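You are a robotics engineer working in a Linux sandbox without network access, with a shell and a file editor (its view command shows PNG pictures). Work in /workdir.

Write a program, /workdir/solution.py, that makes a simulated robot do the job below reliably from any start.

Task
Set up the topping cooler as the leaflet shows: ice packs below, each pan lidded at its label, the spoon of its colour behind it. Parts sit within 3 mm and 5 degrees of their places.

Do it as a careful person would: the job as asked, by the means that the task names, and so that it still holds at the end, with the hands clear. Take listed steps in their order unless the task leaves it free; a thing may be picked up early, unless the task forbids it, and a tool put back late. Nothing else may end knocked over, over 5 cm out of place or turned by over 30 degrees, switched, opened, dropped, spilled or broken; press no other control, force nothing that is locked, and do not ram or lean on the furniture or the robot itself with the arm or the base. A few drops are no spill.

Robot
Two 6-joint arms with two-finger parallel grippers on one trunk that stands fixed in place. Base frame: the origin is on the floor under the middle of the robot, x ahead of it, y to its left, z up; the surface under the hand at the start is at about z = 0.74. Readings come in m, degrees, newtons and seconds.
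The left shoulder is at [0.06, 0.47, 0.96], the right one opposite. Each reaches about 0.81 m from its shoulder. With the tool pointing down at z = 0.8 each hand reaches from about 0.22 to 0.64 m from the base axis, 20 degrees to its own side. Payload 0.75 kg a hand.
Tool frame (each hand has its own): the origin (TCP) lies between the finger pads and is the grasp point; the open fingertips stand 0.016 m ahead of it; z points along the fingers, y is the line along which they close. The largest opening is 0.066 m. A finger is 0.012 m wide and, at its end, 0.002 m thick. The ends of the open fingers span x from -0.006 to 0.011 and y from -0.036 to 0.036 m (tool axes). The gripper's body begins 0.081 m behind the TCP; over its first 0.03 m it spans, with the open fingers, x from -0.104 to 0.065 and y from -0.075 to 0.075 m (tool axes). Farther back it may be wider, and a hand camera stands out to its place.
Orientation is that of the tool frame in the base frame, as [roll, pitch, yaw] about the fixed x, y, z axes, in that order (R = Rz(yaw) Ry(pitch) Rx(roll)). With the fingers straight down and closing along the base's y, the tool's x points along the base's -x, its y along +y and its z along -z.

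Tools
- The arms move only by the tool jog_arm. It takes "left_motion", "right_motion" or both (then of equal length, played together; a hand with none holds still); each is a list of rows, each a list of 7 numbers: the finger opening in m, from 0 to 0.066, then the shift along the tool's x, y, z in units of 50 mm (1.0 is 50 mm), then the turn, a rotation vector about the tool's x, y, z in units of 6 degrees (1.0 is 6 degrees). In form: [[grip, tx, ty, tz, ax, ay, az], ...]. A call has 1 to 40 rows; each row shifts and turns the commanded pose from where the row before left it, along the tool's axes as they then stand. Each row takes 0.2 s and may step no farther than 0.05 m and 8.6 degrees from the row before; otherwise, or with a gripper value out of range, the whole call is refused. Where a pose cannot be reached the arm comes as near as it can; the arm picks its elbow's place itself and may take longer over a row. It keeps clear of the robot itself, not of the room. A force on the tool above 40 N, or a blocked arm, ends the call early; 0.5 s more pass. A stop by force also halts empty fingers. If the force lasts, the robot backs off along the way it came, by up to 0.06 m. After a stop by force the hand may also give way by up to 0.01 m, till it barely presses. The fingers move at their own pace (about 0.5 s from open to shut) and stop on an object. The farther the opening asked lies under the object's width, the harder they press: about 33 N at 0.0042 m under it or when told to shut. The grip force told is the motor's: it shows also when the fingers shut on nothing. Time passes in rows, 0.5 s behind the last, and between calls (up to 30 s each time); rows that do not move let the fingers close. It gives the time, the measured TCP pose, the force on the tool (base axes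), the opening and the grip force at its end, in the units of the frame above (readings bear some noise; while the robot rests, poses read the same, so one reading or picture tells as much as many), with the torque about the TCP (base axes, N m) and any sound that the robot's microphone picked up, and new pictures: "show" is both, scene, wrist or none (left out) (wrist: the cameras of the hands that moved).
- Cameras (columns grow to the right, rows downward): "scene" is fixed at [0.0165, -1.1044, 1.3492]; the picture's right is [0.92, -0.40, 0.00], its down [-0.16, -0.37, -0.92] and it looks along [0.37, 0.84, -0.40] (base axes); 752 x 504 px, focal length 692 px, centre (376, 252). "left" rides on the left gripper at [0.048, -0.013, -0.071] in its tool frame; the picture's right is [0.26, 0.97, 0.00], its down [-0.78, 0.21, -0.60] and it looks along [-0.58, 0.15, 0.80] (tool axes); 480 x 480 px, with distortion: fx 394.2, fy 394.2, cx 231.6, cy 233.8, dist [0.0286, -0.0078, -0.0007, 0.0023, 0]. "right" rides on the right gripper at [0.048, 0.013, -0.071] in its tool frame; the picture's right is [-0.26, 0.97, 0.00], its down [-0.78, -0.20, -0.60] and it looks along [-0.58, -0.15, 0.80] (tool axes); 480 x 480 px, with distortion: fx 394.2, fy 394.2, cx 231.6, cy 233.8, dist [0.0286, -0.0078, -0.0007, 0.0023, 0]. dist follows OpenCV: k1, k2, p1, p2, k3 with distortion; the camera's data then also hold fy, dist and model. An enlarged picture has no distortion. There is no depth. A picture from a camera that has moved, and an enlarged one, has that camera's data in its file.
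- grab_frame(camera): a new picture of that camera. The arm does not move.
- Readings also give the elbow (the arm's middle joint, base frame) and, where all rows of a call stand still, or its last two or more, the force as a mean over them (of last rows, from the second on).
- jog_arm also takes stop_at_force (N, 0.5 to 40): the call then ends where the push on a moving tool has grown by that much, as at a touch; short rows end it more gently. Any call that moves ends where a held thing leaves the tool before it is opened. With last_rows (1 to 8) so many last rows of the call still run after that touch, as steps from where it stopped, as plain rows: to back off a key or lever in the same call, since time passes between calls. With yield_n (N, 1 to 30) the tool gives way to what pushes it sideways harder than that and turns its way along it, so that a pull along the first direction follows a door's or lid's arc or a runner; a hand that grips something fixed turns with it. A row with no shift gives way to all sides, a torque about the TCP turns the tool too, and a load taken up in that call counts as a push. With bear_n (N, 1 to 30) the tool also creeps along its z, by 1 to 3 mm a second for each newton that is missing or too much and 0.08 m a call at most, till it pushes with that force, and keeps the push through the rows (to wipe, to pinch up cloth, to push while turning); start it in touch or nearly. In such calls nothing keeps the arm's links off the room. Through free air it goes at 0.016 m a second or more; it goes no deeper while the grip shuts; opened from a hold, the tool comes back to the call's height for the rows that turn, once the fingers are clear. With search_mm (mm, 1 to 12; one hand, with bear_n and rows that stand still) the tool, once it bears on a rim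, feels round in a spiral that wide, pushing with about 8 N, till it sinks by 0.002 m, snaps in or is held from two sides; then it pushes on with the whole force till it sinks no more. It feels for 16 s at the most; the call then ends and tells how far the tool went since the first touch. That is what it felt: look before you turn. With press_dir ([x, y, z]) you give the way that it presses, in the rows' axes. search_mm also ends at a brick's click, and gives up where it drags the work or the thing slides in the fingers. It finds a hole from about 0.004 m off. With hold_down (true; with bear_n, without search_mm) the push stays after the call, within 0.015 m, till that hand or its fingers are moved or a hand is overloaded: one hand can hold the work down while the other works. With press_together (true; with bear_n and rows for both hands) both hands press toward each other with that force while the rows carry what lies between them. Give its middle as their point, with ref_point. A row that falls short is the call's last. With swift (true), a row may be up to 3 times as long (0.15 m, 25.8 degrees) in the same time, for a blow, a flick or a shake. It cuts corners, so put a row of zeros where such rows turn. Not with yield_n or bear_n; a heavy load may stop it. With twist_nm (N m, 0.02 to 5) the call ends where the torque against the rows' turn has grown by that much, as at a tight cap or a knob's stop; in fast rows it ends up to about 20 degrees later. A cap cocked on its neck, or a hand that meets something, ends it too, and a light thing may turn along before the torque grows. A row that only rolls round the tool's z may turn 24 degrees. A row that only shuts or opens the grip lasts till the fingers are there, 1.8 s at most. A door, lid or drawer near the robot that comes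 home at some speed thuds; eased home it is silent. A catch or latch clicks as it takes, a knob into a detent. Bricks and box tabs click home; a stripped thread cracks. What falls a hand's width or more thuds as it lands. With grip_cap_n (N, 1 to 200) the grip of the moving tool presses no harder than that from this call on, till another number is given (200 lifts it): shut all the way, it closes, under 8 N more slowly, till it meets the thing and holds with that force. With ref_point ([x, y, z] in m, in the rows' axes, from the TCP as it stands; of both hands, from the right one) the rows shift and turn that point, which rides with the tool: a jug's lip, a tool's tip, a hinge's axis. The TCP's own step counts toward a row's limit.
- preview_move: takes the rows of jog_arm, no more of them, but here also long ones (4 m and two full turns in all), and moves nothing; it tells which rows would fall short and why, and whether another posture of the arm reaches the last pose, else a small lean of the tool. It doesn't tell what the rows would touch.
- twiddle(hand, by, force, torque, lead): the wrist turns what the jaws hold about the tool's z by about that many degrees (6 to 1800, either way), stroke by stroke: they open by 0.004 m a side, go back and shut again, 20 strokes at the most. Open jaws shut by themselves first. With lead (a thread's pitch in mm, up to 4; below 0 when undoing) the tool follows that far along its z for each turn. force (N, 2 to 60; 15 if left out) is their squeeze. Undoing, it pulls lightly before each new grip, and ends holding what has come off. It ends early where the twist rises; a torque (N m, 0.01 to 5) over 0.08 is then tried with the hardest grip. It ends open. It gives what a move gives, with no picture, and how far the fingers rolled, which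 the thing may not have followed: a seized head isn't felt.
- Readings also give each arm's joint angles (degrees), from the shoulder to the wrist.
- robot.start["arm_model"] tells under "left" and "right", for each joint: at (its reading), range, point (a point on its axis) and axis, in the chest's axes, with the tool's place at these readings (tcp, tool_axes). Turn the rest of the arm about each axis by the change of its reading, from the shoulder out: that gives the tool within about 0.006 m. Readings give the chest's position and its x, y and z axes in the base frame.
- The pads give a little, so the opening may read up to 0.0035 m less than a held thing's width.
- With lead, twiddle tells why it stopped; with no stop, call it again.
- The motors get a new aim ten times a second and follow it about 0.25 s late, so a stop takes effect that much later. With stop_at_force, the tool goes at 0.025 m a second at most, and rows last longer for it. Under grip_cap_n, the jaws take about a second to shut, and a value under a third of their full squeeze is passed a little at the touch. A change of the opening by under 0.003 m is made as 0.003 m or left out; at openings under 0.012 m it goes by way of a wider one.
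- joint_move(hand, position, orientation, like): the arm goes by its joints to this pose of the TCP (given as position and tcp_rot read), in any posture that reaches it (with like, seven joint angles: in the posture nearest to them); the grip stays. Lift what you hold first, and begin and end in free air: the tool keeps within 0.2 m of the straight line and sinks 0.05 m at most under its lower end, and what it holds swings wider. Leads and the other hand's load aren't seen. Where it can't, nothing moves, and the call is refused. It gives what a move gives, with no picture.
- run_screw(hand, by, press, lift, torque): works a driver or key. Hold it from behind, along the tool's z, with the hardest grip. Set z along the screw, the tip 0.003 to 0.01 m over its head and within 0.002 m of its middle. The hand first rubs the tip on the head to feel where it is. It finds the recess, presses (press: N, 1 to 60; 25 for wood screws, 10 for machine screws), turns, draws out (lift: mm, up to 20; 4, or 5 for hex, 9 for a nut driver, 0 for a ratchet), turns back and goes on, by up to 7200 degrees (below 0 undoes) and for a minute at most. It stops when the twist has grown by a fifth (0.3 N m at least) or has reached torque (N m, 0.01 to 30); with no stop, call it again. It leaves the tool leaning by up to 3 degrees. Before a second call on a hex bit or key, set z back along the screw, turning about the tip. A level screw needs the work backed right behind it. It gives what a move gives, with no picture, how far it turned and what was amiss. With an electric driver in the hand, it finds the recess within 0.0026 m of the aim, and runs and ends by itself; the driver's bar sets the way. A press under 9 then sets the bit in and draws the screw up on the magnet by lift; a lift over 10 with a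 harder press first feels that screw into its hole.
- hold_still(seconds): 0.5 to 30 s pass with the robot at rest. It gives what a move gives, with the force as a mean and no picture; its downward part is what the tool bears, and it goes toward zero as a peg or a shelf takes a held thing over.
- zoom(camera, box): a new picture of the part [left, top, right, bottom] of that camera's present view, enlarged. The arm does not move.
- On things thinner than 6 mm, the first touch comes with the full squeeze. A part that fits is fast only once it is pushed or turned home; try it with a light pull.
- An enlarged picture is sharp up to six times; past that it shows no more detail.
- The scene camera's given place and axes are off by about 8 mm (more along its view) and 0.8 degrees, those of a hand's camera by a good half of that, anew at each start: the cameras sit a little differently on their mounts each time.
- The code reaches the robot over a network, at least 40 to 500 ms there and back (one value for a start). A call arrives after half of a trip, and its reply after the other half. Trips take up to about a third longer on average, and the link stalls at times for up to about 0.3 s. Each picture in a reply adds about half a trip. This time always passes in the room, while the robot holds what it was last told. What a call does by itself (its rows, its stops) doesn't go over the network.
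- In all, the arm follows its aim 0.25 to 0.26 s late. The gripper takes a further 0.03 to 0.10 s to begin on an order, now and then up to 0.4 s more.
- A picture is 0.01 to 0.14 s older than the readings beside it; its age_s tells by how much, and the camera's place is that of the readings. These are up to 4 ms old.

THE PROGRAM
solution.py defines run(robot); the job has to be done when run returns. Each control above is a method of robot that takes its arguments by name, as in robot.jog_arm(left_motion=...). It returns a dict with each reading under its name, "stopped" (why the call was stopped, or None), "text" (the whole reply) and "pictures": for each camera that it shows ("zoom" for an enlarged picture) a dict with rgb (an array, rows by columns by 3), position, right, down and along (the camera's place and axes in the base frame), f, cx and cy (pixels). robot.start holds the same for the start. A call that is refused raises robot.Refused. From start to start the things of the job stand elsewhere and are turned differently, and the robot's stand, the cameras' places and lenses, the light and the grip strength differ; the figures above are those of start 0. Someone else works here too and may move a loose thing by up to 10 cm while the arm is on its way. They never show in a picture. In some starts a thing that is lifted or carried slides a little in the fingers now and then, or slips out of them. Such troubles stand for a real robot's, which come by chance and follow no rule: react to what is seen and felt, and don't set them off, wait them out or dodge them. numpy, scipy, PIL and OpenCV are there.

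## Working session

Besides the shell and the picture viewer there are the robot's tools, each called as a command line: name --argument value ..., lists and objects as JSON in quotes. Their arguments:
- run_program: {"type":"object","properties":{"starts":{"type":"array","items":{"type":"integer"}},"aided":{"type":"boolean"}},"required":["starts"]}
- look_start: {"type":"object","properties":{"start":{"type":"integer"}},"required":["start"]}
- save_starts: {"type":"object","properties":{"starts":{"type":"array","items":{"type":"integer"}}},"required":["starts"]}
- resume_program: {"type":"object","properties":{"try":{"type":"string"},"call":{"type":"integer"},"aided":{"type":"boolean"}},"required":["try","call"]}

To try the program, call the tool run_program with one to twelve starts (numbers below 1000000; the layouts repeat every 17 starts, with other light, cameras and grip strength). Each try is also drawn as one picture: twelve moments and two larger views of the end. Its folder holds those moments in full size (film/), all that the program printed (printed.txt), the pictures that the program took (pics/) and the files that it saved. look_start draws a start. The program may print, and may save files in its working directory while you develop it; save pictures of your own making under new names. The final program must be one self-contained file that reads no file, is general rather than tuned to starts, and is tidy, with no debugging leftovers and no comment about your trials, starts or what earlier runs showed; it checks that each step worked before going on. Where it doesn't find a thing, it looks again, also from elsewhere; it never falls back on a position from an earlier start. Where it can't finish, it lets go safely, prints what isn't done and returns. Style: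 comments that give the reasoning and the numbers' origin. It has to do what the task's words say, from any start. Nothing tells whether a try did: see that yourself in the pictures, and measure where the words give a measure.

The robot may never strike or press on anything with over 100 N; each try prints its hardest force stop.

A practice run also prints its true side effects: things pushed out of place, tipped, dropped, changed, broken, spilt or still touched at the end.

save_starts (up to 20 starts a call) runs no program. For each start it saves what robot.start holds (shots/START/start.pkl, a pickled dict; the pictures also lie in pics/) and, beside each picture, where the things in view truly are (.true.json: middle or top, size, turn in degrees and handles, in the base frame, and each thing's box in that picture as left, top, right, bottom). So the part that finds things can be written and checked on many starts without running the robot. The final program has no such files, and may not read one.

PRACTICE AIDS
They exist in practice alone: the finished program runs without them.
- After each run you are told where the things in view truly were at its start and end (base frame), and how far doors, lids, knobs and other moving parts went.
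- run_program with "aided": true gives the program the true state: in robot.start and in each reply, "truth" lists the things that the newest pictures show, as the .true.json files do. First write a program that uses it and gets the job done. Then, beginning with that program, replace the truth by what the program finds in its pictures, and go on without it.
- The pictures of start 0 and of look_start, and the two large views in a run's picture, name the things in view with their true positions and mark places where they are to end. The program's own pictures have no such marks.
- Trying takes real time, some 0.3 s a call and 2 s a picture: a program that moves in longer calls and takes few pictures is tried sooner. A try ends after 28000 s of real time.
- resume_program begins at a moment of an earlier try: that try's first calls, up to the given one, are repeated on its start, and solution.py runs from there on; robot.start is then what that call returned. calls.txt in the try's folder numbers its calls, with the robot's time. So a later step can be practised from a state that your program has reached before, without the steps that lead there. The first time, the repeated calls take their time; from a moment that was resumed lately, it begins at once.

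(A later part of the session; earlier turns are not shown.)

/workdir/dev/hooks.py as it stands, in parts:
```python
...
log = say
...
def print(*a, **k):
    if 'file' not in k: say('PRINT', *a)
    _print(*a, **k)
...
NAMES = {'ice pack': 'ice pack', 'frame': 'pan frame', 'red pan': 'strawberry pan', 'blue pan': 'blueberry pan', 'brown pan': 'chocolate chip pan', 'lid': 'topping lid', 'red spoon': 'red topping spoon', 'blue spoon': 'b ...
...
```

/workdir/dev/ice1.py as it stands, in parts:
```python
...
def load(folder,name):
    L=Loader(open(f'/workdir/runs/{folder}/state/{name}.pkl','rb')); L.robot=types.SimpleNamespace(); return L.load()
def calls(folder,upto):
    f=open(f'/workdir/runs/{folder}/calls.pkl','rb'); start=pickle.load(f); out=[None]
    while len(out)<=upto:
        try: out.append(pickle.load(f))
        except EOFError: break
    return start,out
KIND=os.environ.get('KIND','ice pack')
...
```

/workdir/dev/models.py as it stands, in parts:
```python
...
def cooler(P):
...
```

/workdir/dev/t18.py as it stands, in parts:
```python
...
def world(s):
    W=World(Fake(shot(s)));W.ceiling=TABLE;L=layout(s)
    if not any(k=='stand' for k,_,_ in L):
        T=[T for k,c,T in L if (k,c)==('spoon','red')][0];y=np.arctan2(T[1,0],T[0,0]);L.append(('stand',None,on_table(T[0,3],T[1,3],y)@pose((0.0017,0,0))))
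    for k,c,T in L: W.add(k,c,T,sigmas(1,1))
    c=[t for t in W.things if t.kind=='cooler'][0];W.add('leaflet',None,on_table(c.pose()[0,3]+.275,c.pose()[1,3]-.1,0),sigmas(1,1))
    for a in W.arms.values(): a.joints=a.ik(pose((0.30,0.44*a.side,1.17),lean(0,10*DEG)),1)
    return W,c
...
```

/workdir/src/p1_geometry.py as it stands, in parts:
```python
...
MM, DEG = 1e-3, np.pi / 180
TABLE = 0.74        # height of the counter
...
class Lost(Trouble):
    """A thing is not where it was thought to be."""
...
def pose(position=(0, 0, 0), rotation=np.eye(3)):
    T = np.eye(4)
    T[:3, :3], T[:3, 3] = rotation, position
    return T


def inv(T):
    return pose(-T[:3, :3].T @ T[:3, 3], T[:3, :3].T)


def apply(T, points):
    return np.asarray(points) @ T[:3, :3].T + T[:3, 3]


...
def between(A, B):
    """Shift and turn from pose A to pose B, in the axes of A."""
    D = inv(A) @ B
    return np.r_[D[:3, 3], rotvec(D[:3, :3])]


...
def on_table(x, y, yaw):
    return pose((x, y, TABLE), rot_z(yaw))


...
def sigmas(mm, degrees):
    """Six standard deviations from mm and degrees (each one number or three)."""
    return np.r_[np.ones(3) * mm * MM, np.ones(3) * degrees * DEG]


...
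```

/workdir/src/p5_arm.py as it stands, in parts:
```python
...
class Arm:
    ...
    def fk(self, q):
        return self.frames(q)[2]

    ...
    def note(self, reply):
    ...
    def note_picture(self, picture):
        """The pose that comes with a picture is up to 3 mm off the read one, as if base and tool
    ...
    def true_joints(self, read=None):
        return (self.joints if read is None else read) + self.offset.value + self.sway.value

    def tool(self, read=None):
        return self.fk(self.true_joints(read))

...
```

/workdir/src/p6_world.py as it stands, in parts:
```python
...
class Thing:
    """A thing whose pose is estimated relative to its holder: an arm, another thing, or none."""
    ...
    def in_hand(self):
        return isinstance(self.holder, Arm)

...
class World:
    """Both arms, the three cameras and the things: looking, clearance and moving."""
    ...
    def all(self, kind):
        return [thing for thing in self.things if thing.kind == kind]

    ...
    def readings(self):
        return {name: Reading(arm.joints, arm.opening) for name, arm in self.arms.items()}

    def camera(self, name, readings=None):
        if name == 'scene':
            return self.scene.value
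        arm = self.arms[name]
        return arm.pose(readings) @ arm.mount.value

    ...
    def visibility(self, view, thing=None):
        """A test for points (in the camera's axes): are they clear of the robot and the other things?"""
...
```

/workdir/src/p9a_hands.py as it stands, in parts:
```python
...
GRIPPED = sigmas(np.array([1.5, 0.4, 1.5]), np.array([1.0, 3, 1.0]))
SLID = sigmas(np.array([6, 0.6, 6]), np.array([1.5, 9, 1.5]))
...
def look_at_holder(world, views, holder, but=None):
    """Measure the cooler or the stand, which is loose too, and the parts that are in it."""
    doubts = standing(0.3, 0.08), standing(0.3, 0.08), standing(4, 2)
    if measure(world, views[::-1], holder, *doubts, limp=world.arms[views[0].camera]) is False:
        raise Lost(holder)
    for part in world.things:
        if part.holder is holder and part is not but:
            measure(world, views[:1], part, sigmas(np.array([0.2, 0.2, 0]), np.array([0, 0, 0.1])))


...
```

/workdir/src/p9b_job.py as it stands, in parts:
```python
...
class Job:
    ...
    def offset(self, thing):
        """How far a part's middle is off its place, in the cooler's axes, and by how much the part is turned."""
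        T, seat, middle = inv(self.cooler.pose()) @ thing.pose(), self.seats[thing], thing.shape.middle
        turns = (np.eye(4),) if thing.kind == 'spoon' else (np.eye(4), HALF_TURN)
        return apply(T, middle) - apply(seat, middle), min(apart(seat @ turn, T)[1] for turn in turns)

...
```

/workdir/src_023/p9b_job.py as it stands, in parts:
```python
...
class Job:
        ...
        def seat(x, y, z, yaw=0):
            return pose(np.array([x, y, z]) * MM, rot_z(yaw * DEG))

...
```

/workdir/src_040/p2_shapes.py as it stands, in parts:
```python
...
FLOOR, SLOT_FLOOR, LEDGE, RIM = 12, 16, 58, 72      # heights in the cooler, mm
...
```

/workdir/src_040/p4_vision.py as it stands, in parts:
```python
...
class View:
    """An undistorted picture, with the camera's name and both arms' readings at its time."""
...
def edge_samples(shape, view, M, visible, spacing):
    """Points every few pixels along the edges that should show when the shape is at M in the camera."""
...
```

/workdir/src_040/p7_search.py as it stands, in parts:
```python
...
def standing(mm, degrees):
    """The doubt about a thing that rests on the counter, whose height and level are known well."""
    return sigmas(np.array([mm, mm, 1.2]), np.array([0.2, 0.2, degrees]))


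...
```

View /workdir/dev/m1.png

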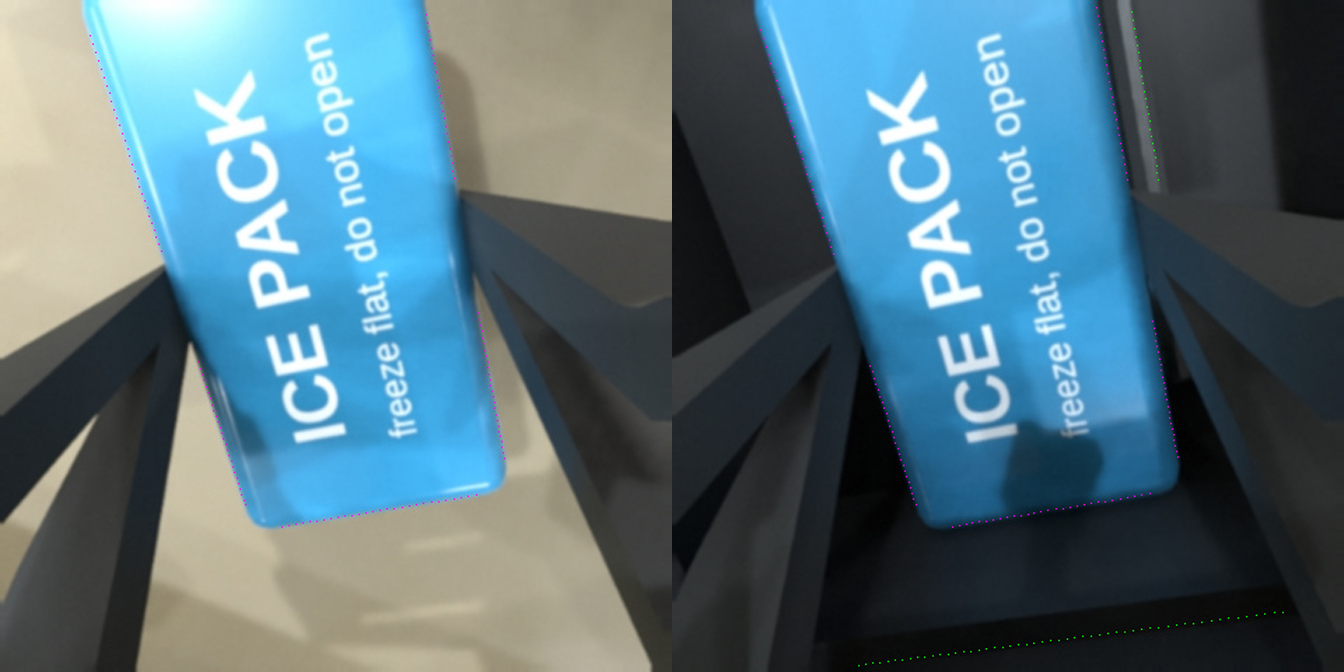

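```bash
cd /workdir && awk '/^LEG call.*ice pack/{c++} c==1{print} /  OFF.*ice pack/{exit}' runs/042_start120/log.txt | grep -E "see cooler|picture" | cut -c1-170 | tail -16; cat > dev/ice2.py <<'EOF'
import sys; sys.argv=sys.argv[:1]
exec(open('/workdir/dev/ice1.py').read())
def show(folder,ns):
    for n in ns:
        job=load(folder,f'pic{n:04d}'); w=job.world; a=w.arms['right']; C=job.cooler.pose()
        d=a.fk(a.true_joints())[:3,3]-a.fk(a.joints+a.offset.value)[:3,3]
        print(folder,n,'sway',(a.sway.value/DEG).round(2).tolist(),'->',d/MM,'| offs',(a.offset.value/DEG).round(2).tolist(),'| cooler',C[:3,3]/MM,'mount',between(a.given_mount,a.mount.value)/sigmas(1,1))
show('042_start120',[53,62,65,69,73,77,84,85])
EOF
python3 dev/ice2.py; python3 - <<'EOF'
import cv2,numpy as np
a=cv2.imread('/workdir/runs/042_start120/ov/0065.jpg'); b=cv2.imread('/workdir/runs/042_start120/ov/0066.jpg')
a=(255*(a/255.)**0.6).astype(np.uint8)
a=cv2.resize(a,(720,720),interpolation=cv2.INTER_CUBIC); b=cv2.resize(b,None,fx=720/b.shape[0],fy=720/b.shape[0],interpolation=cv2.INTER_CUBIC)
cv2.imwrite('/workdir/dev/m1.png',np.hstack([a,b]))
EOF
```

```text
   picture 62 right
   picture 65 right
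   picture 66 scene
    see cooler True s343:0.69 r85:0.71 r85:0.71 s341:0.70 s343:0.69 r84:0.72 r85:0.71 s341:0.69 s347:0.69 r84:0.71 r86:0.68 s345:0.70 [ 0.1  0.1  0.   0.  -0.1 -0. ]
   picture 69 right
   picture 70 scene
    see cooler True s221:0.61 r49:0.03 r48:0.00 s221:0.61 s221:0.61 r65:0.20 r65:0.21 s221:0.61 s222:0.61 r66:0.29 r62:0.34 s221:0.58 [-0.4 -0.4  0.2 -0.   0.1  0. ]
   picture 73 right
   picture 74 scene
    see cooler True s210:0.58 r39:0.56 r39:0.56 s211:0.58 s210:0.58 r39:0.56 r39:0.56 s211:0.58 s210:0.58 r39:0.56 r39:0.50 s211:0.56 [-0.4 -0.6  0.3 -0.   0.   0. ]
   picture 77 right
   picture 78 scene
    see cooler True s212:0.58 r58:0.54 r57:0.57 s212:0.58 s212:0.58 r57:0.57 r57:0.57 s212:0.58 s211:0.59 r57:0.57 r58:0.57 s212:0.58 [-0.  -0.   0.1  0.   0.   0. ]
   picture 84 right
   picture 85 scene
    see cooler True s594:0.71 r464:0.54 r451:0.56 s594:0.72 s594:0.71 r451:0.55 r450:0.55 s593:0.72 [ 1.   0.8 -0.9 -0.1 -0.1 -0.1]
042_start120 53 sway [0.0, 0.0, -0.0, 0.0, -0.0, -0.0] -> [-0.  0. -0.] | offs [0.93, -0.23, 0.27, 0.83, -3.05, -0.37] | cooler [543.9 -19.7 740.4] mount [ 1.2  1.7 -7.9  0.6  0.  -0.1]
042_start120 62 sway [-0.01, -0.01, -0.01, -0.01, 0.01, -0.0] -> [0.1 0.  0.2] | offs [0.93, -0.23, 0.28, 0.82, -3.05, -0.37] | cooler [543.9 -19.8 740.4] mount [ 1.2  1.7 -7.9  0.6  0.  -0.1]
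042_start120 65 sway [-0.0, -0.0, -0.0, -0.0, 0.0, -0.0] -> [ 0. -0.  0.] | offs [0.93, -0.23, 0.28, 0.82, -3.05, -0.38] | cooler [543.9 -19.8 740.4] mount [ 1.2  1.7 -7.9  0.6  0.  -0.1]
042_start120 69 sway [0.03, -0.08, -0.06, -0.03, 0.08, -0.05] -> [0.  0.3 1.1] | offs [0.93, -0.23, 0.27, 0.82, -3.03, -0.37] | cooler [544.  -19.7 740.4] mount [ 1.2  1.7 -7.8  0.6  0.  -0.1]
042_start120 73 sway [0.02, -0.07, -0.05, -0.01, 0.07, -0.05] -> [0.1 0.3 1. ] | offs [0.93, -0.23, 0.27, 0.82, -3.03, -0.37] | cooler [543.6 -20.1 740.6] mount [ 1.2  1.7 -7.8  0.6  0.  -0.1]
042_start120 77 sway [0.13, 0.23, -0.08, 0.24, -0.48, -0.15] -> [ 0.   2.2 -1.5] | offs [0.93, -0.23, 0.27, 0.82, -3.03, -0.37] | cooler [543.2 -20.7 740.9] mount [ 1.2  1.7 -7.8  0.6  0.  -0.1]
042_start120 84 sway [0.06, 0.09, -0.04, 0.11, -0.21, -0.06] -> [ 0.2  1.1 -0.3] | offs [0.93, -0.23, 0.27, 0.82, -3.03, -0.37] | cooler [543.2 -20.7 741. ] mount [ 1.2  1.7 -7.8  0.6  0.  -0.1]
042_start120 85 sway [0.06, 0.09, -0.04, 0.11, -0.21, -0.06] -> [ 0.2  1.1 -0.3] | offs [0.93, -0.23, 0.27, 0.82, -3.03, -0.37] | cooler [543.2 -20.7 741. ] mount [ 1.2  1.7 -7.8  0.6  0.  -0.1]
```

View /workdir/dev/m1.png

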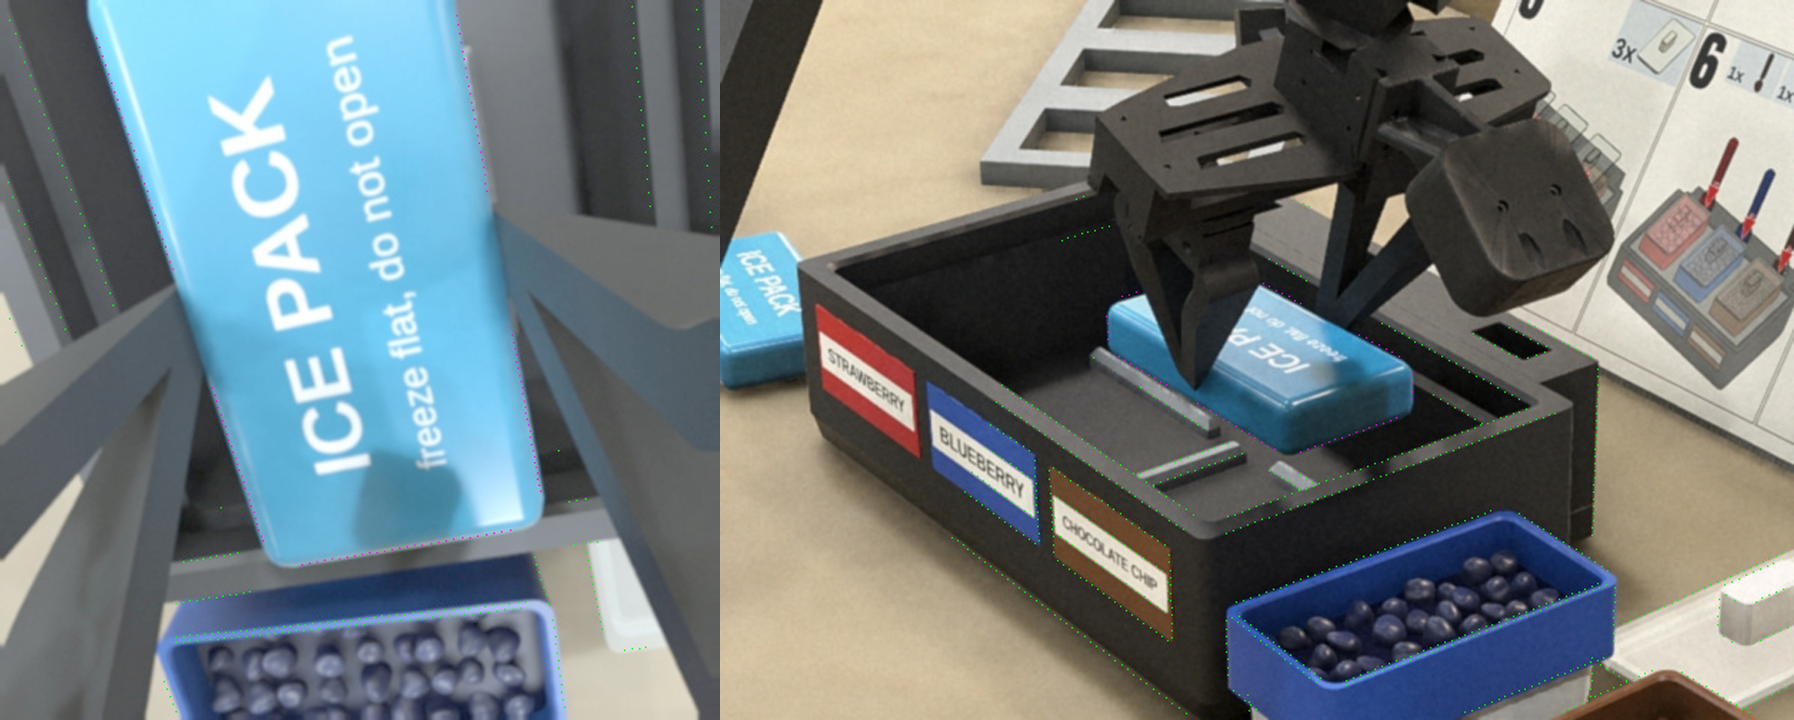

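```bash
cd /workdir && sed -n '/^def draw_cooler/,/^def draw_ice/p' src/p2_shapes.py | head -48; cat > dev/ice3.py <<'EOF'
import sys; a=sys.argv[1:]; sys.argv=sys.argv[:1]
exec(open('/workdir/dev/ice1.py').read())
folder=a[0]; ns=list(map(int,a[1:])); start,cs=calls(folder,max(ns)+1); ims=[]
for n in ns:
    job=load(folder,f'pic{n:04d}'); w=job.world; cam=cs[n][1]['camera']; p=dict(list(cs[n][2]['pictures'].values())[0]); p['rgb']=cv2.imdecode(p['rgb'],1)
    v=View(p,cam,w.readings()); M=inv(w.camera(cam))@job.cooler.pose()
    im=np.clip(v.image/90,0,1)**0.7*255; im=cv2.resize(im.astype(np.uint8),None,fx=1.6,fy=1.6,interpolation=cv2.INTER_CUBIC)
    for u in edge_samples(job.cooler.shape,v,M,w.visibility(v,job.cooler),7).pixel: cv2.circle(im,tuple((u*1.6+0.3).round().astype(int)),1,(255,0,0),-1)
    ims.append(im[...,::-1])
cv2.imwrite('/workdir/dev/m1.png',np.hstack(ims))
EOF
python3 dev/ice3.py 042_start120 69 73
```

```text
def draw_cooler():
    """The labels face -x."""
    s = Shape()
    s.ring(WELL, 0, 76, 131, RIM, cut=8, sides='xyY', tint=DARK)
    s.ring(WELL, 0, 76, 131, RIM, cut=8, sides='xyY', show='crease', tint=LIGHT)
    s.ring(WELL, 0, 68, 123, RIM, out=-1, cut=6, tint=LIGHT)
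    s.ring(WELL, 0, 66, 121, RIM - 2, out=-1, cut=6, show='crease', tint=LIGHT, bevel=1)
    s.ring(WELL, 0, 60, 115, LEDGE, out=-1, cut=8, show='both', tint=LIGHT)
    s.ring(WELL, 0, 72.7, 127.7, 0, up=-1, cut=8, sides='xyY', slope=-0.3, tint=DARK)
    s.posts(WELL, 0, 76, 131, 12, 70, radius=6, tint=DARK)
    s.ring(SLOTS, 0, 14, 110, RIM, sides='XyY', cut=2, tint=DARK)
    s.posts(SLOTS, 0, 14, 110, 2, 70, ends=(1,), tint=DARK)
    for y in (-PITCH, 0, PITCH):
        s.ring(SLOTS, y, 6.6, 14.6, RIM, out=-1, show='both', tint=LIGHT)
        # A label is 70 x 35 with a white field of 66.5 x 14.4.
        for (w, h, tint), k in itertools.product(((35, 17.5, ANY), (33.2, 7.2, LIGHT)), (-1, 1)):
            x, z = -90.7, 44.8
            s.edge((x, y - w + 1, z + k * h), (x, y + w - 1, z + k * h), (-1, 0, 0), (0, 0, k), 'mark', tint=tint)
            s.edge((x, y + k * w, z - h + 1), (x, y + k * w, z + h - 1), (-1, 0, 0), (0, k, 0), 'mark', tint=tint)
    ribs = [(WELL + a * 31.5, b * 58, 3, 40) for a in (-1, 1) for b in (-1, 1)] + [(WELL, 0, 30, 4)]
    for x, y, hx, hy in ribs:
        s.ring(x, y, hx - 1.5, hy - 1.5, FLOOR + 6, slope=1, cut=0.5, tint=LIGHT)
        s.ring(x, y, hx, hy, FLOOR + 4, bevel=1, cut=0.5, show='both', tint=LIGHT)
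        s.box(x, y, hx, hy, FLOOR, FLOOR + 6)
    for k in (-1, 1):
        s.box(WELL + k * 71.5, 0, 4.5, 131, 10, RIM)
        s.box(WELL, k * 126.5, 76, 4.5, 10, RIM)
        s.box(WELL + k * 66.5, 0, 6.5, 128, 0, LEDGE)
        s.box(WELL, k * 121.5, 73, 6.5, 0, LEDGE)
    s.box(SLOTS, 0, 14, 110, 0, RIM)
    s.box(WELL, 0, 73, 128, 0, FLOOR)
    return s.done()


def draw_ice():
```

View /workdir/dev/m1.png

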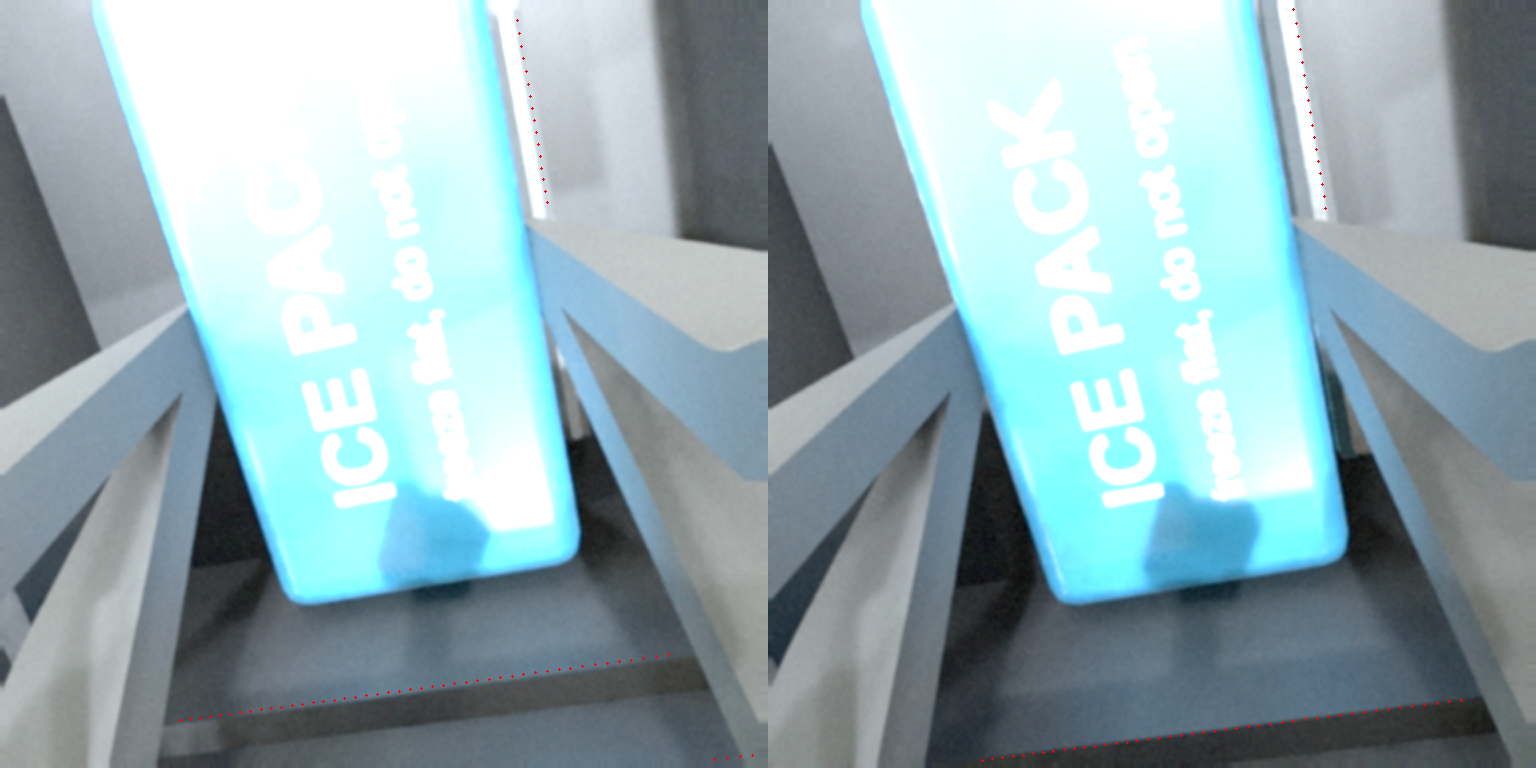

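```bash
cd /workdir && cat > dev/ice4.py <<'EOF'
import sys; folders=sys.argv[1:]; sys.argv=sys.argv[:1]
exec(open('/workdir/dev/ice1.py').read())
Thing.lowest=-np.inf
measure=_measure; World.fit=_fit
def holder_look(variant,world,views,holder):
    arm=world.arms[views[0].camera]; deep=arm.tool()[2,3]<TABLE+RIM*MM
    doubts=standing(0.3,0.08),standing(0.3,0.08),standing(4,2)
    if variant=='old' or not deep: r=measure(world,views[::-1],holder,*doubts,limp=arm)
    elif variant=='scene': r=measure(world,views[1:],holder,doubts[0],doubts[2])
    elif variant=='narrow':
        r=measure(world,views[1:],holder,doubts[0],doubts[2]); measure(world,views[:1],holder,np.zeros(6))
    for part in world.things:
        if part.holder is holder: measure(world,views[:1],part,sigmas(np.array([0.2,0.2,0]),np.array([0,0,0.1])))
    return r
out=[]
for folder in folders:
    L=open(f'/workdir/runs/{folder}/log.txt').read().split('\n'); cases=[]; pics=None
    for l in L:
        if l.startswith('leg call') and KIND in l and '-> seat' in l: pics=[]
        elif pics is not None and l.startswith('   picture'): pics.append((int(l.split()[1]),l.split()[2]))
        elif pics is not None and l.startswith('  OFF') and KIND in l: cases.append(pics[:-2]); pics=None
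        elif l.startswith(('LEG','PRINT')): pics=None
    if not cases: continue
    start,cs=calls(folder,cases[-1][-1][0]+2)
    for pics in cases:
        res={}
        for variant in ('old','scene','narrow'):
            job=load(folder,f'pic{pics[0][0]:04d}'); w=job.world; thing=[t for t in w.things if t.in_hand()][0]; arm=thing.holder
            for a in w.arms.values():
                if not hasattr(a,'fix_cov'): a.fix,a.fix_cov=np.zeros(12),np.diag(np.r_[sigmas(1.5,0.15),sigmas(1,0.15)]**2); a.read=a.fk(a.joints)
            share=0.4; flags=''
            for n in range(pics[0][0],pics[-1][0]+1):
                kind,kw,rep=cs[n]
                if 'camera' not in kw:
                    for a in w.arms.values(): a.note(rep)
                    continue
                p=dict(list(rep['pictures'].values())[0]); p['rgb']=cv2.imdecode(p['rgb'],1)
                if kw['camera']!='scene':
                    if n>pics[0][0]: arm.note_picture(p)
                    views=[View(p,arm.name,w.readings())]; continue
                views.append(View(p,'scene',w.readings()))
                flags+=str(holder_look(variant,w,views,job.cooler))[0]
                measure(w,views,thing,GRIPPED*share,SLID/2,SLID,limp=arm); share=0.2
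            n=pics[-1][0]; ts=[t for k in (n,n-1) for t in cs[k][2].get('truth') or []]
            c=[t for t in ts if t['name']=='topping cooler'][0]; C=on_table(*c['centre'][:2],(c['yaw']+90)*DEG); seat=job.seats[thing]; want=apply(C@seat,thing.shape.middle)
            t=min([t for t in ts if t['name']==NAMES[thing.name]],key=lambda t:np.linalg.norm(t['centre']-want))
            res[variant]=(C[:3,:3].T@(t['centre']-want)-job.offset(thing)[0])/MM; res[variant+'f']=flags
        out.append((folder,arm.name,round(seat[1,3]*1000),res))
        print(folder,arm.name[0],round(seat[1,3]*1000),*[f"{res[v]} {res[v+'f']}" for v in('old','scene','narrow')],flush=True)
pickle.dump(out,open(f'/workdir/dev/ice4_{folders[0]}.pkl','wb'))
EOF
python3 dev/ice4.py 042_start{103,117,118,120,124,125} 041_start{103,117,118,120} > dev/o1.txt 2>&1 & python3 dev/ice4.py 034_start{20,24,27,28,34,35} 035_start{36,38,40,42,43,46} > dev/o2.txt 2>&1; wait; cat dev/o1.txt dev/o2.txt | grep -E " r |Error|041_start103" | sed -E 's/ +/ /g'; python3 - <<'EOF'
import pickle,numpy as np
np.set_printoptions(precision=2,suppress=True)
o=pickle.load(open('/workdir/dev/ice4_042_start103.pkl','rb'))+pickle.load(open('/workdir/dev/ice4_034_start20.pkl','rb'))
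for key in sorted({(a,s) for _,a,s,_ in o}):
    for v in('old','scene','narrow'):
        e=np.array([r[v] for _,a,s,r in o if (a,s)==key]); print(key,v,len(e),'mean',e.mean(0),'sd',e.std(0),'max xy',np.hypot(*e[:,:2].T).max().round(1))
EOF
```

```text
042_start103 r -58 [-2. -2.4 3.3] TTTT [-0.6 0.3 1.3] TTTT [-1.6 0. 0.7] TTTT
042_start103 r -58 [ 0.4 -0.4 0.7] TTT [ 0.4 -0.4 0.7] TTT [ 0.4 -0.4 0.7] TTT
042_start118 r -58 [ 0.2 -2. 0.7] TTT [-0.3 -1.9 0.3] TTT [ 0.2 -2. 0.7] TTT
042_start118 r -58 [-1.5 -0.6 -0.2] TTT [-1.5 -0.4 -0.6] TTT [-1.5 -0.6 -0.2] TTT
042_start120 r -58 [-1.1 -4.1 3.4] TTTT [-0.4 -0.6 0.4] TTTT [-0.6 -0.8 0.4] TTTT
042_start120 r -58 [-0.9 -5.5 0.9] TTTTT [-0.3 -0.2 -0.1] TTTTT [-0.9 -0.6 0.1] TTTTT
042_start120 r -58 [-1.6 -4.3 2.2] TTTT [-0.8 -0.2 -0.4] TTTT [-1.3 -0.9 0.1] TTTT
042_start120 r -58 [-1.6 -1.5 -0.8] TTT [-1.2 -1.3 -0.8] TTT [-1.6 -1.5 -0.8] TTT
041_start103 r -58 [-2.1 -2.8 4. ] TTT [-0.9 -0.3 1.4] TTT [-1.7 -0.4 0.9] TTT
041_start103 l 58 [ 0.8 1.6 -0. ] TTTTT [-0.7 -1.2 0.9] TTTTT [0.6 1.1 0.3] TTTTT
041_start118 r -58 [ 0.2 -1.2 0.4] TTTT [-0.3 -1.6 -0.3] TTTT [ 0.2 -1.2 0.4] TTTT
041_start120 r -58 [-1. -3.8 2.8] TTTT [-0.4 -0.3 0.2] TTTT [-0.7 -0.6 0.4] TTTT
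041_start120 r -58 [-1.9 -3.6 3.2] TTT [-1.9 -1.7 0.8] TTT [-1.6 -1.6 0.9] TTT
041_start120 r -58 [-2.1 -4.1 2.4] TTT [-1.5 -0.7 -0.5] TTT [-1.5 -0.7 -0.5] TTT
041_start120 r -58 [-1.2 -0.4 0.1] TTT [-0.9 -0.5 0.3] TTT [-1.2 -0.6 0.3] TTT
034_start20 r -58 [-2. -0.8 -0.3] TTTTT [-1.1 -0.5 0.2] TTTTT [-2. -0.8 -0.3] TTTTT
034_start24 r -58 [0.4 0.3 0.6] TTTT [0.4 0.3 0.6] TTTT [0.4 0.3 0.6] TTTT
034_start27 r -58 [-0.8 -0.4 -0.7] TTT [-0.8 -0.4 -0.7] TTT [-0.8 -0.4 -0.7] TTT
034_start35 r -58 [-1.5 -1. 1. ] TTT [-0.8 -0.3 1.1] TTT [-1.4 -0.4 0.7] TTT
035_start43 r -58 [-0.7 0.7 0.9] TTTTT [0.4 0.9 1.6] TTTTT [-0.7 0.7 0.9] TTTTT
('left', -58) old 12 mean [-0.63  0.86 -0.14] sd [0.73 1.14 1.1 ] max xy 2.8
('left', -58) scene 12 mean [-0.33 -0.24  0.15] sd [0.62 1.11 0.64] max xy 2.7
('left', -58) narrow 12 mean [-0.68  0.72  0.08] sd [0.77 1.02 0.8 ] max xy 2.4
('left', 58) old 22 mean [-0.12 -0.33  0.44] sd [0.7  0.9  0.57] max xy 2.3
('left', 58) scene 22 mean [-0.38 -0.93  0.58] sd [0.48 0.49 0.43] max xy 2.0
('left', 58) narrow 22 mean [-0.09 -0.35  0.4 ] sd [0.61 0.85 0.5 ] max xy 1.9
('right', -58) old 19 mean [-1.09 -1.99  1.3 ] sd [0.84 1.76 1.46] max xy 5.5
('right', -58) scene 19 mean [-0.65 -0.52  0.29] sd [0.65 0.68 0.72] max xy 2.6
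('right', -58) narrow 19 mean [-0.94 -0.66  0.29] sd [0.75 0.62 0.54] max xy 2.2
```

```bash
cd /workdir && python3 - <<'EOF'
def sub(path, old, new):
    s=open(path).read(); assert s.count(old)==1,(path,old,s.count(old)); open(path,'w').write(s.replace(old,new))
sub('src/p9a_hands.py','''    doubts = standing(0.3, 0.08), standing(0.3, 0.08), standing(4, 2)
    if measure(world, views[::-1], holder, *doubts, limp=world.arms[views[0].camera]) is False:
        raise Lost(holder)
''','''    arm, slight, wide = world.arms[views[0].camera], standing(0.3, 0.08), standing(4, 2)
    if holder.kind == 'cooler' and arm.tool()[2, 3] < TABLE + RIM * MM:
        # Down in the well the hand sees only an edge or two of it, and those in its own shadow.
        seen = measure(world, views[1:], holder, slight, wide)
    else:
        seen = measure(world, views[::-1], holder, slight, slight, wide, limp=arm)
    if seen is False:
        raise Lost(holder)
''')
EOF
cat > dev/ice5.py <<'EOF'
import re,sys,numpy as np
np.set_printoptions(precision=1,suppress=True)
rows=[]
for l in sys.stdin:
    v=[np.array(x.split(),float) for x in re.findall(r'\[(.*?)\]',l)]
    if len(v)==4 and np.isfinite(v[1]).all(): rows.append((l.strip(),v))
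e=np.array([v[1]-v[0] for _,v in rows]); s=np.array([v[2]-v[1] for _,v in rows]); m=np.array([v[2]-v[3] for _,v in rows]); b=np.array([v[0] for _,v in rows])
for nm,x in(('belief off',b),('true-belief',e),('release shift',s),('true-measured',m)): print('  ',nm,len(x),'mean',np.nanmean(x,0),'sd',np.nanstd(x,0),'max xy',np.nanmax(np.hypot(*x[:,:2].T)).round(1))
for (l,v),a,c in zip(rows,e,m):
    if np.hypot(*a[:2])>2.2 or np.hypot(*c[:2])>2: print('     ',re.sub(' +',' ',l))
EOF
F="042_start103 042_start117 042_start118 042_start120 042_start124 042_start125 041_start103 041_start117 041_start118 041_start120 034_start20 034_start24 034_start27 034_start28 034_start34 034_start35"
(for k in frame pan; do echo $k; KIND=$k python3 dev/ice1.py $F 2>&1 | python3 dev/ice5.py; done > dev/o1.txt 2>&1 &
for k in lid spoon; do echo $k; KIND=$k python3 dev/ice1.py $F 2>&1 | python3 dev/ice5.py; done > dev/o2.txt 2>&1; wait); cat dev/o1.txt dev/o2.txt | cut -c1-170
```

```text
frame
   belief off 16 mean [ 0.  -0.   1.7] sd [0.5 0.8 1.1] max xy 2.6
   true-belief 16 mean [-0.3 -0.3  0.1] sd [0.4 0.8 0.4] max xy 2.2
   release shift 16 mean [-0.2  0.1 -1.8] sd [0.4 0.3 1.2] max xy 1.4
   true-measured 16 mean [-0.1 -0.   0.1] sd [0.5 0.4 0. ] max xy 1.2
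      034 20 l seat 0 | hover bel [-0.1 0.5 1.5] tilt 0.5 true [-0.2 -1.7 2. ] 0 | after true [-1.5 -1.1 0. ] meas [-0.4 -1.1 -0.1]
pan
   belief off 58 mean [-0.2 -0.2  1.8] sd [0.7 0.8 1. ] max xy 3.1
   true-belief 58 mean [ 0.1  0.2 -0.1] sd [0.7 1.1 0.7] max xy 4.0
   release shift 58 mean [ 0.1  0.  -1.7] sd [0.5 0.4 1.1] max xy 2.0
   true-measured 58 mean [0.2 0.  0.1] sd [0.6 0.5 1. ] max xy 2.7
      042 117 l seat -79 | hover bel [1. 1.2 1.9] tilt 0.1 true [ 2. -2. 0.] 0 | after true [ 2. -2. 0.] meas [ 2.1 -2.2 0.1]
      042 124 l seat -79 | hover bel [-0.6 -1.9 1.9] tilt 0.3 true [2. 1.2 2. ] 2 | after true [1.9 2.2 0. ] meas [1.6 2.2 0.6]
      041 103 r seat -79 | hover bel [-0.4 -1.8 1.4] tilt 0.3 true [1. 2. 0.] 0 | after true [3. 2. 0.] meas [2.1 1.6 0.1]
      041 118 r seat 0 | hover bel [-1.5 -1.9 0.8] tilt 0.3 true [-2. -1. 1.] 1 | after true [-2. -2. 0.] meas [-3.1 -0.3 -4.5]
      041 118 r seat 0 | hover bel [-1.6 -1.5 -0.2] tilt 0.5 true [-1. -1. 1.] 1 | after true [-1. -1. 0.] meas [-3.2 0.6 -4.7]
      041 118 l seat 79 | hover bel [-0.2 -0.5 3.7] tilt 0.1 true [2. 0. 5.] 1 | after true [ 2. -1. 0.] meas [ 2. -0.9 -0.1]
      041 120 r seat -79 | hover bel [-0.2 0.5 1.3] tilt 0.2 true [-2. -2. 2.] 1 | after true [-2. -2. 0.] meas [-1.9 -2.1 0.2]
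      034 20 l seat -79 | hover bel [-0.3 -0.4 1.4] tilt 0.1 true [-0.7 2. 0. ] 1 | after true [-0.7 2. 0. ] meas [-0. 1.5 0. ]
lid
   belief off 55 mean [-0.1 -0.2  2.8] sd [1.  0.9 1.3] max xy 4.1
   true-belief 55 mean [-0.1 -0.   0.7] sd [0.8 1.1 0.8] max xy 6.6
   release shift 55 mean [ 0.   0.  -3.3] sd [0.6 0.6 1.4] max xy 2.8
   true-measured 55 mean [0.  0.1 0.3] sd [0.5 0.4 0.3] max xy 1.4
      034 24 r seat -79 | hover bel [ 2.6 -0. 8.3] tilt 0.5 true [6. 5.7 6. ] 2 | after true [6. 5.7 6. ] meas [5.2 5.6 5.1]
      034 35 r seat -79 | hover bel [ 0.6 -0.8 3.9] tilt 0.1 true [ 0. -3. 6.] 0 | after true [-2. -2. 0.] meas [-1.8 -1.8 -0.4]
      034 35 r seat -79 | hover bel [-1.8 -0.6 1.4] tilt 0.2 true [-2. -3. 3.] 0 | after true [-2. -3. 0.] meas [-1.8 -2.6 -0.3]
spoon
   belief off 51 mean [2.  0.  1.1] sd [0.4 0.5 0.9] max xy 3.0
   true-belief 51 mean [-0.3 -0.1 -0.1] sd [0.6 0.8 0.9] max xy 2.1
   release shift 51 mean [ 0.2 -0.3 -1. ] sd [0.4 1.6 1.2] max xy 11.0
   true-measured 51 mean [-0.2 -0.1  0.2] sd [0.5 0.7 0.5] max xy 1.7
```

```bash
cd /workdir && python3 - <<'EOF'
s=open('dev/ice4.py').read()
s=s.replace("deep=arm.tool()[2,3]<TABLE+RIM*MM","deep=True")
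s=s.replace("    elif variant=='narrow':","    elif variant=='nolimp': r=measure(world,views[::-1],holder,doubts[0],doubts[2])\n    elif variant=='narrow':")
s=s.replace("('old','scene','narrow')","('old','scene','narrow','nolimp')")
s=s.replace("holder_look(variant,w,views,job.cooler)","holder_look(variant if flags else 'old',w,views,job.cooler)")
s=s.replace("ice4_{folders[0]}","ice6_{KIND}_{folders[0]}")
s=s.replace("c=[t for t in ts if t['name']=='topping cooler'][0];","c=[t for k in range(n,0,-1) if cs[k][2] for t in cs[k][2].get('truth') or [] if t['name']=='topping cooler'][0];")
open('dev/ice6.py','w').write(s)
EOF
cat > dev/ice7.py <<'EOF'
import pickle,numpy as np,glob,sys
np.set_printoptions(precision=1,suppress=True)
for kind in sys.argv[1:]:
    o=[r for f in glob.glob(f'/workdir/dev/ice6_{kind}_*.pkl') for r in pickle.load(open(f,'rb'))]
    V=('old','scene','narrow','nolimp')
    for v in V:
        e=np.array([r[v] for *_,r in o]); h=np.hypot(*e[:,:2].T); print(kind,v,len(e),'mean',e.mean(0),'rms xy',np.sqrt((h**2).mean()).round(2),'rms z',np.sqrt((e[:,2]**2).mean()).round(2),'top',np.sort(h)[-6:],'lost',sum('F' in r[v+'f'] for *_,r in o))
EOF
(KIND=pan timeout 3000 python3 dev/ice6.py 042_start{103,117,118,120,124,125} 034_start{20,24} > dev/o1.txt 2>&1 & KIND=pan timeout 3000 python3 dev/ice6.py 041_start{103,117,118,120} 034_start{27,28,34,35} > dev/o2.txt 2>&1; wait); tail -n 2 dev/o1.txt dev/o2.txt | cut -c1-200; python3 dev/ice7.py pan
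```

```text
==> dev/o1.txt <==
034_start24 r 0 [ 0.3 -0.4 -0.5] TTTT [ 0.2 -0.5 -0.5] TTTT [ 0.3 -0.4 -0.5] TTTT [ 0.3 -0.4 -0.5] TTTT
034_start24 r 79 [-0.4 -0.1 -0.7] TTTTT [-0.8 -0.8 -0.4] TTTTT [-0.4 -0.1 -0.7] TTTTT [-0.4 -0.1 -0.7] TTTTT

==> dev/o2.txt <==
034_start35 r 0 [ 0.3  0.  -0.2] TTT [ 0.3  0.  -0.2] TTT [ 0.3  0.  -0.2] TTT [ 0.3  0.  -0.2] TTT
034_start35 l 79 [-0.1 -0.  -0.4] TTT [-0.1 -0.1 -0.4] TTT [-0.1 -0.  -0.4] TTT [-0.1 -0.  -0.4] TTT
pan old 58 mean [ 0.3  0.4 -0.4] rms xy 2.27 rms z 1.06 top [4.3 4.5 4.6 5.1 7.8 9. ] lost 0
pan scene 58 mean [-0.   0.3 -0.1] rms xy 1.02 rms z 0.48 top [1.7 1.8 1.9 2.  2.2 3.2] lost 0
pan narrow 58 mean [ 0.   0.1 -0.2] rms xy 1.3 rms z 0.65 top [2.  2.1 2.9 3.4 3.4 5.1] lost 0
pan nolimp 58 mean [ 0.2  0.4 -0.3] rms xy 2.36 rms z 0.82 top [4.3 5.1 5.2 6.  7.8 9.2] lost 0
```

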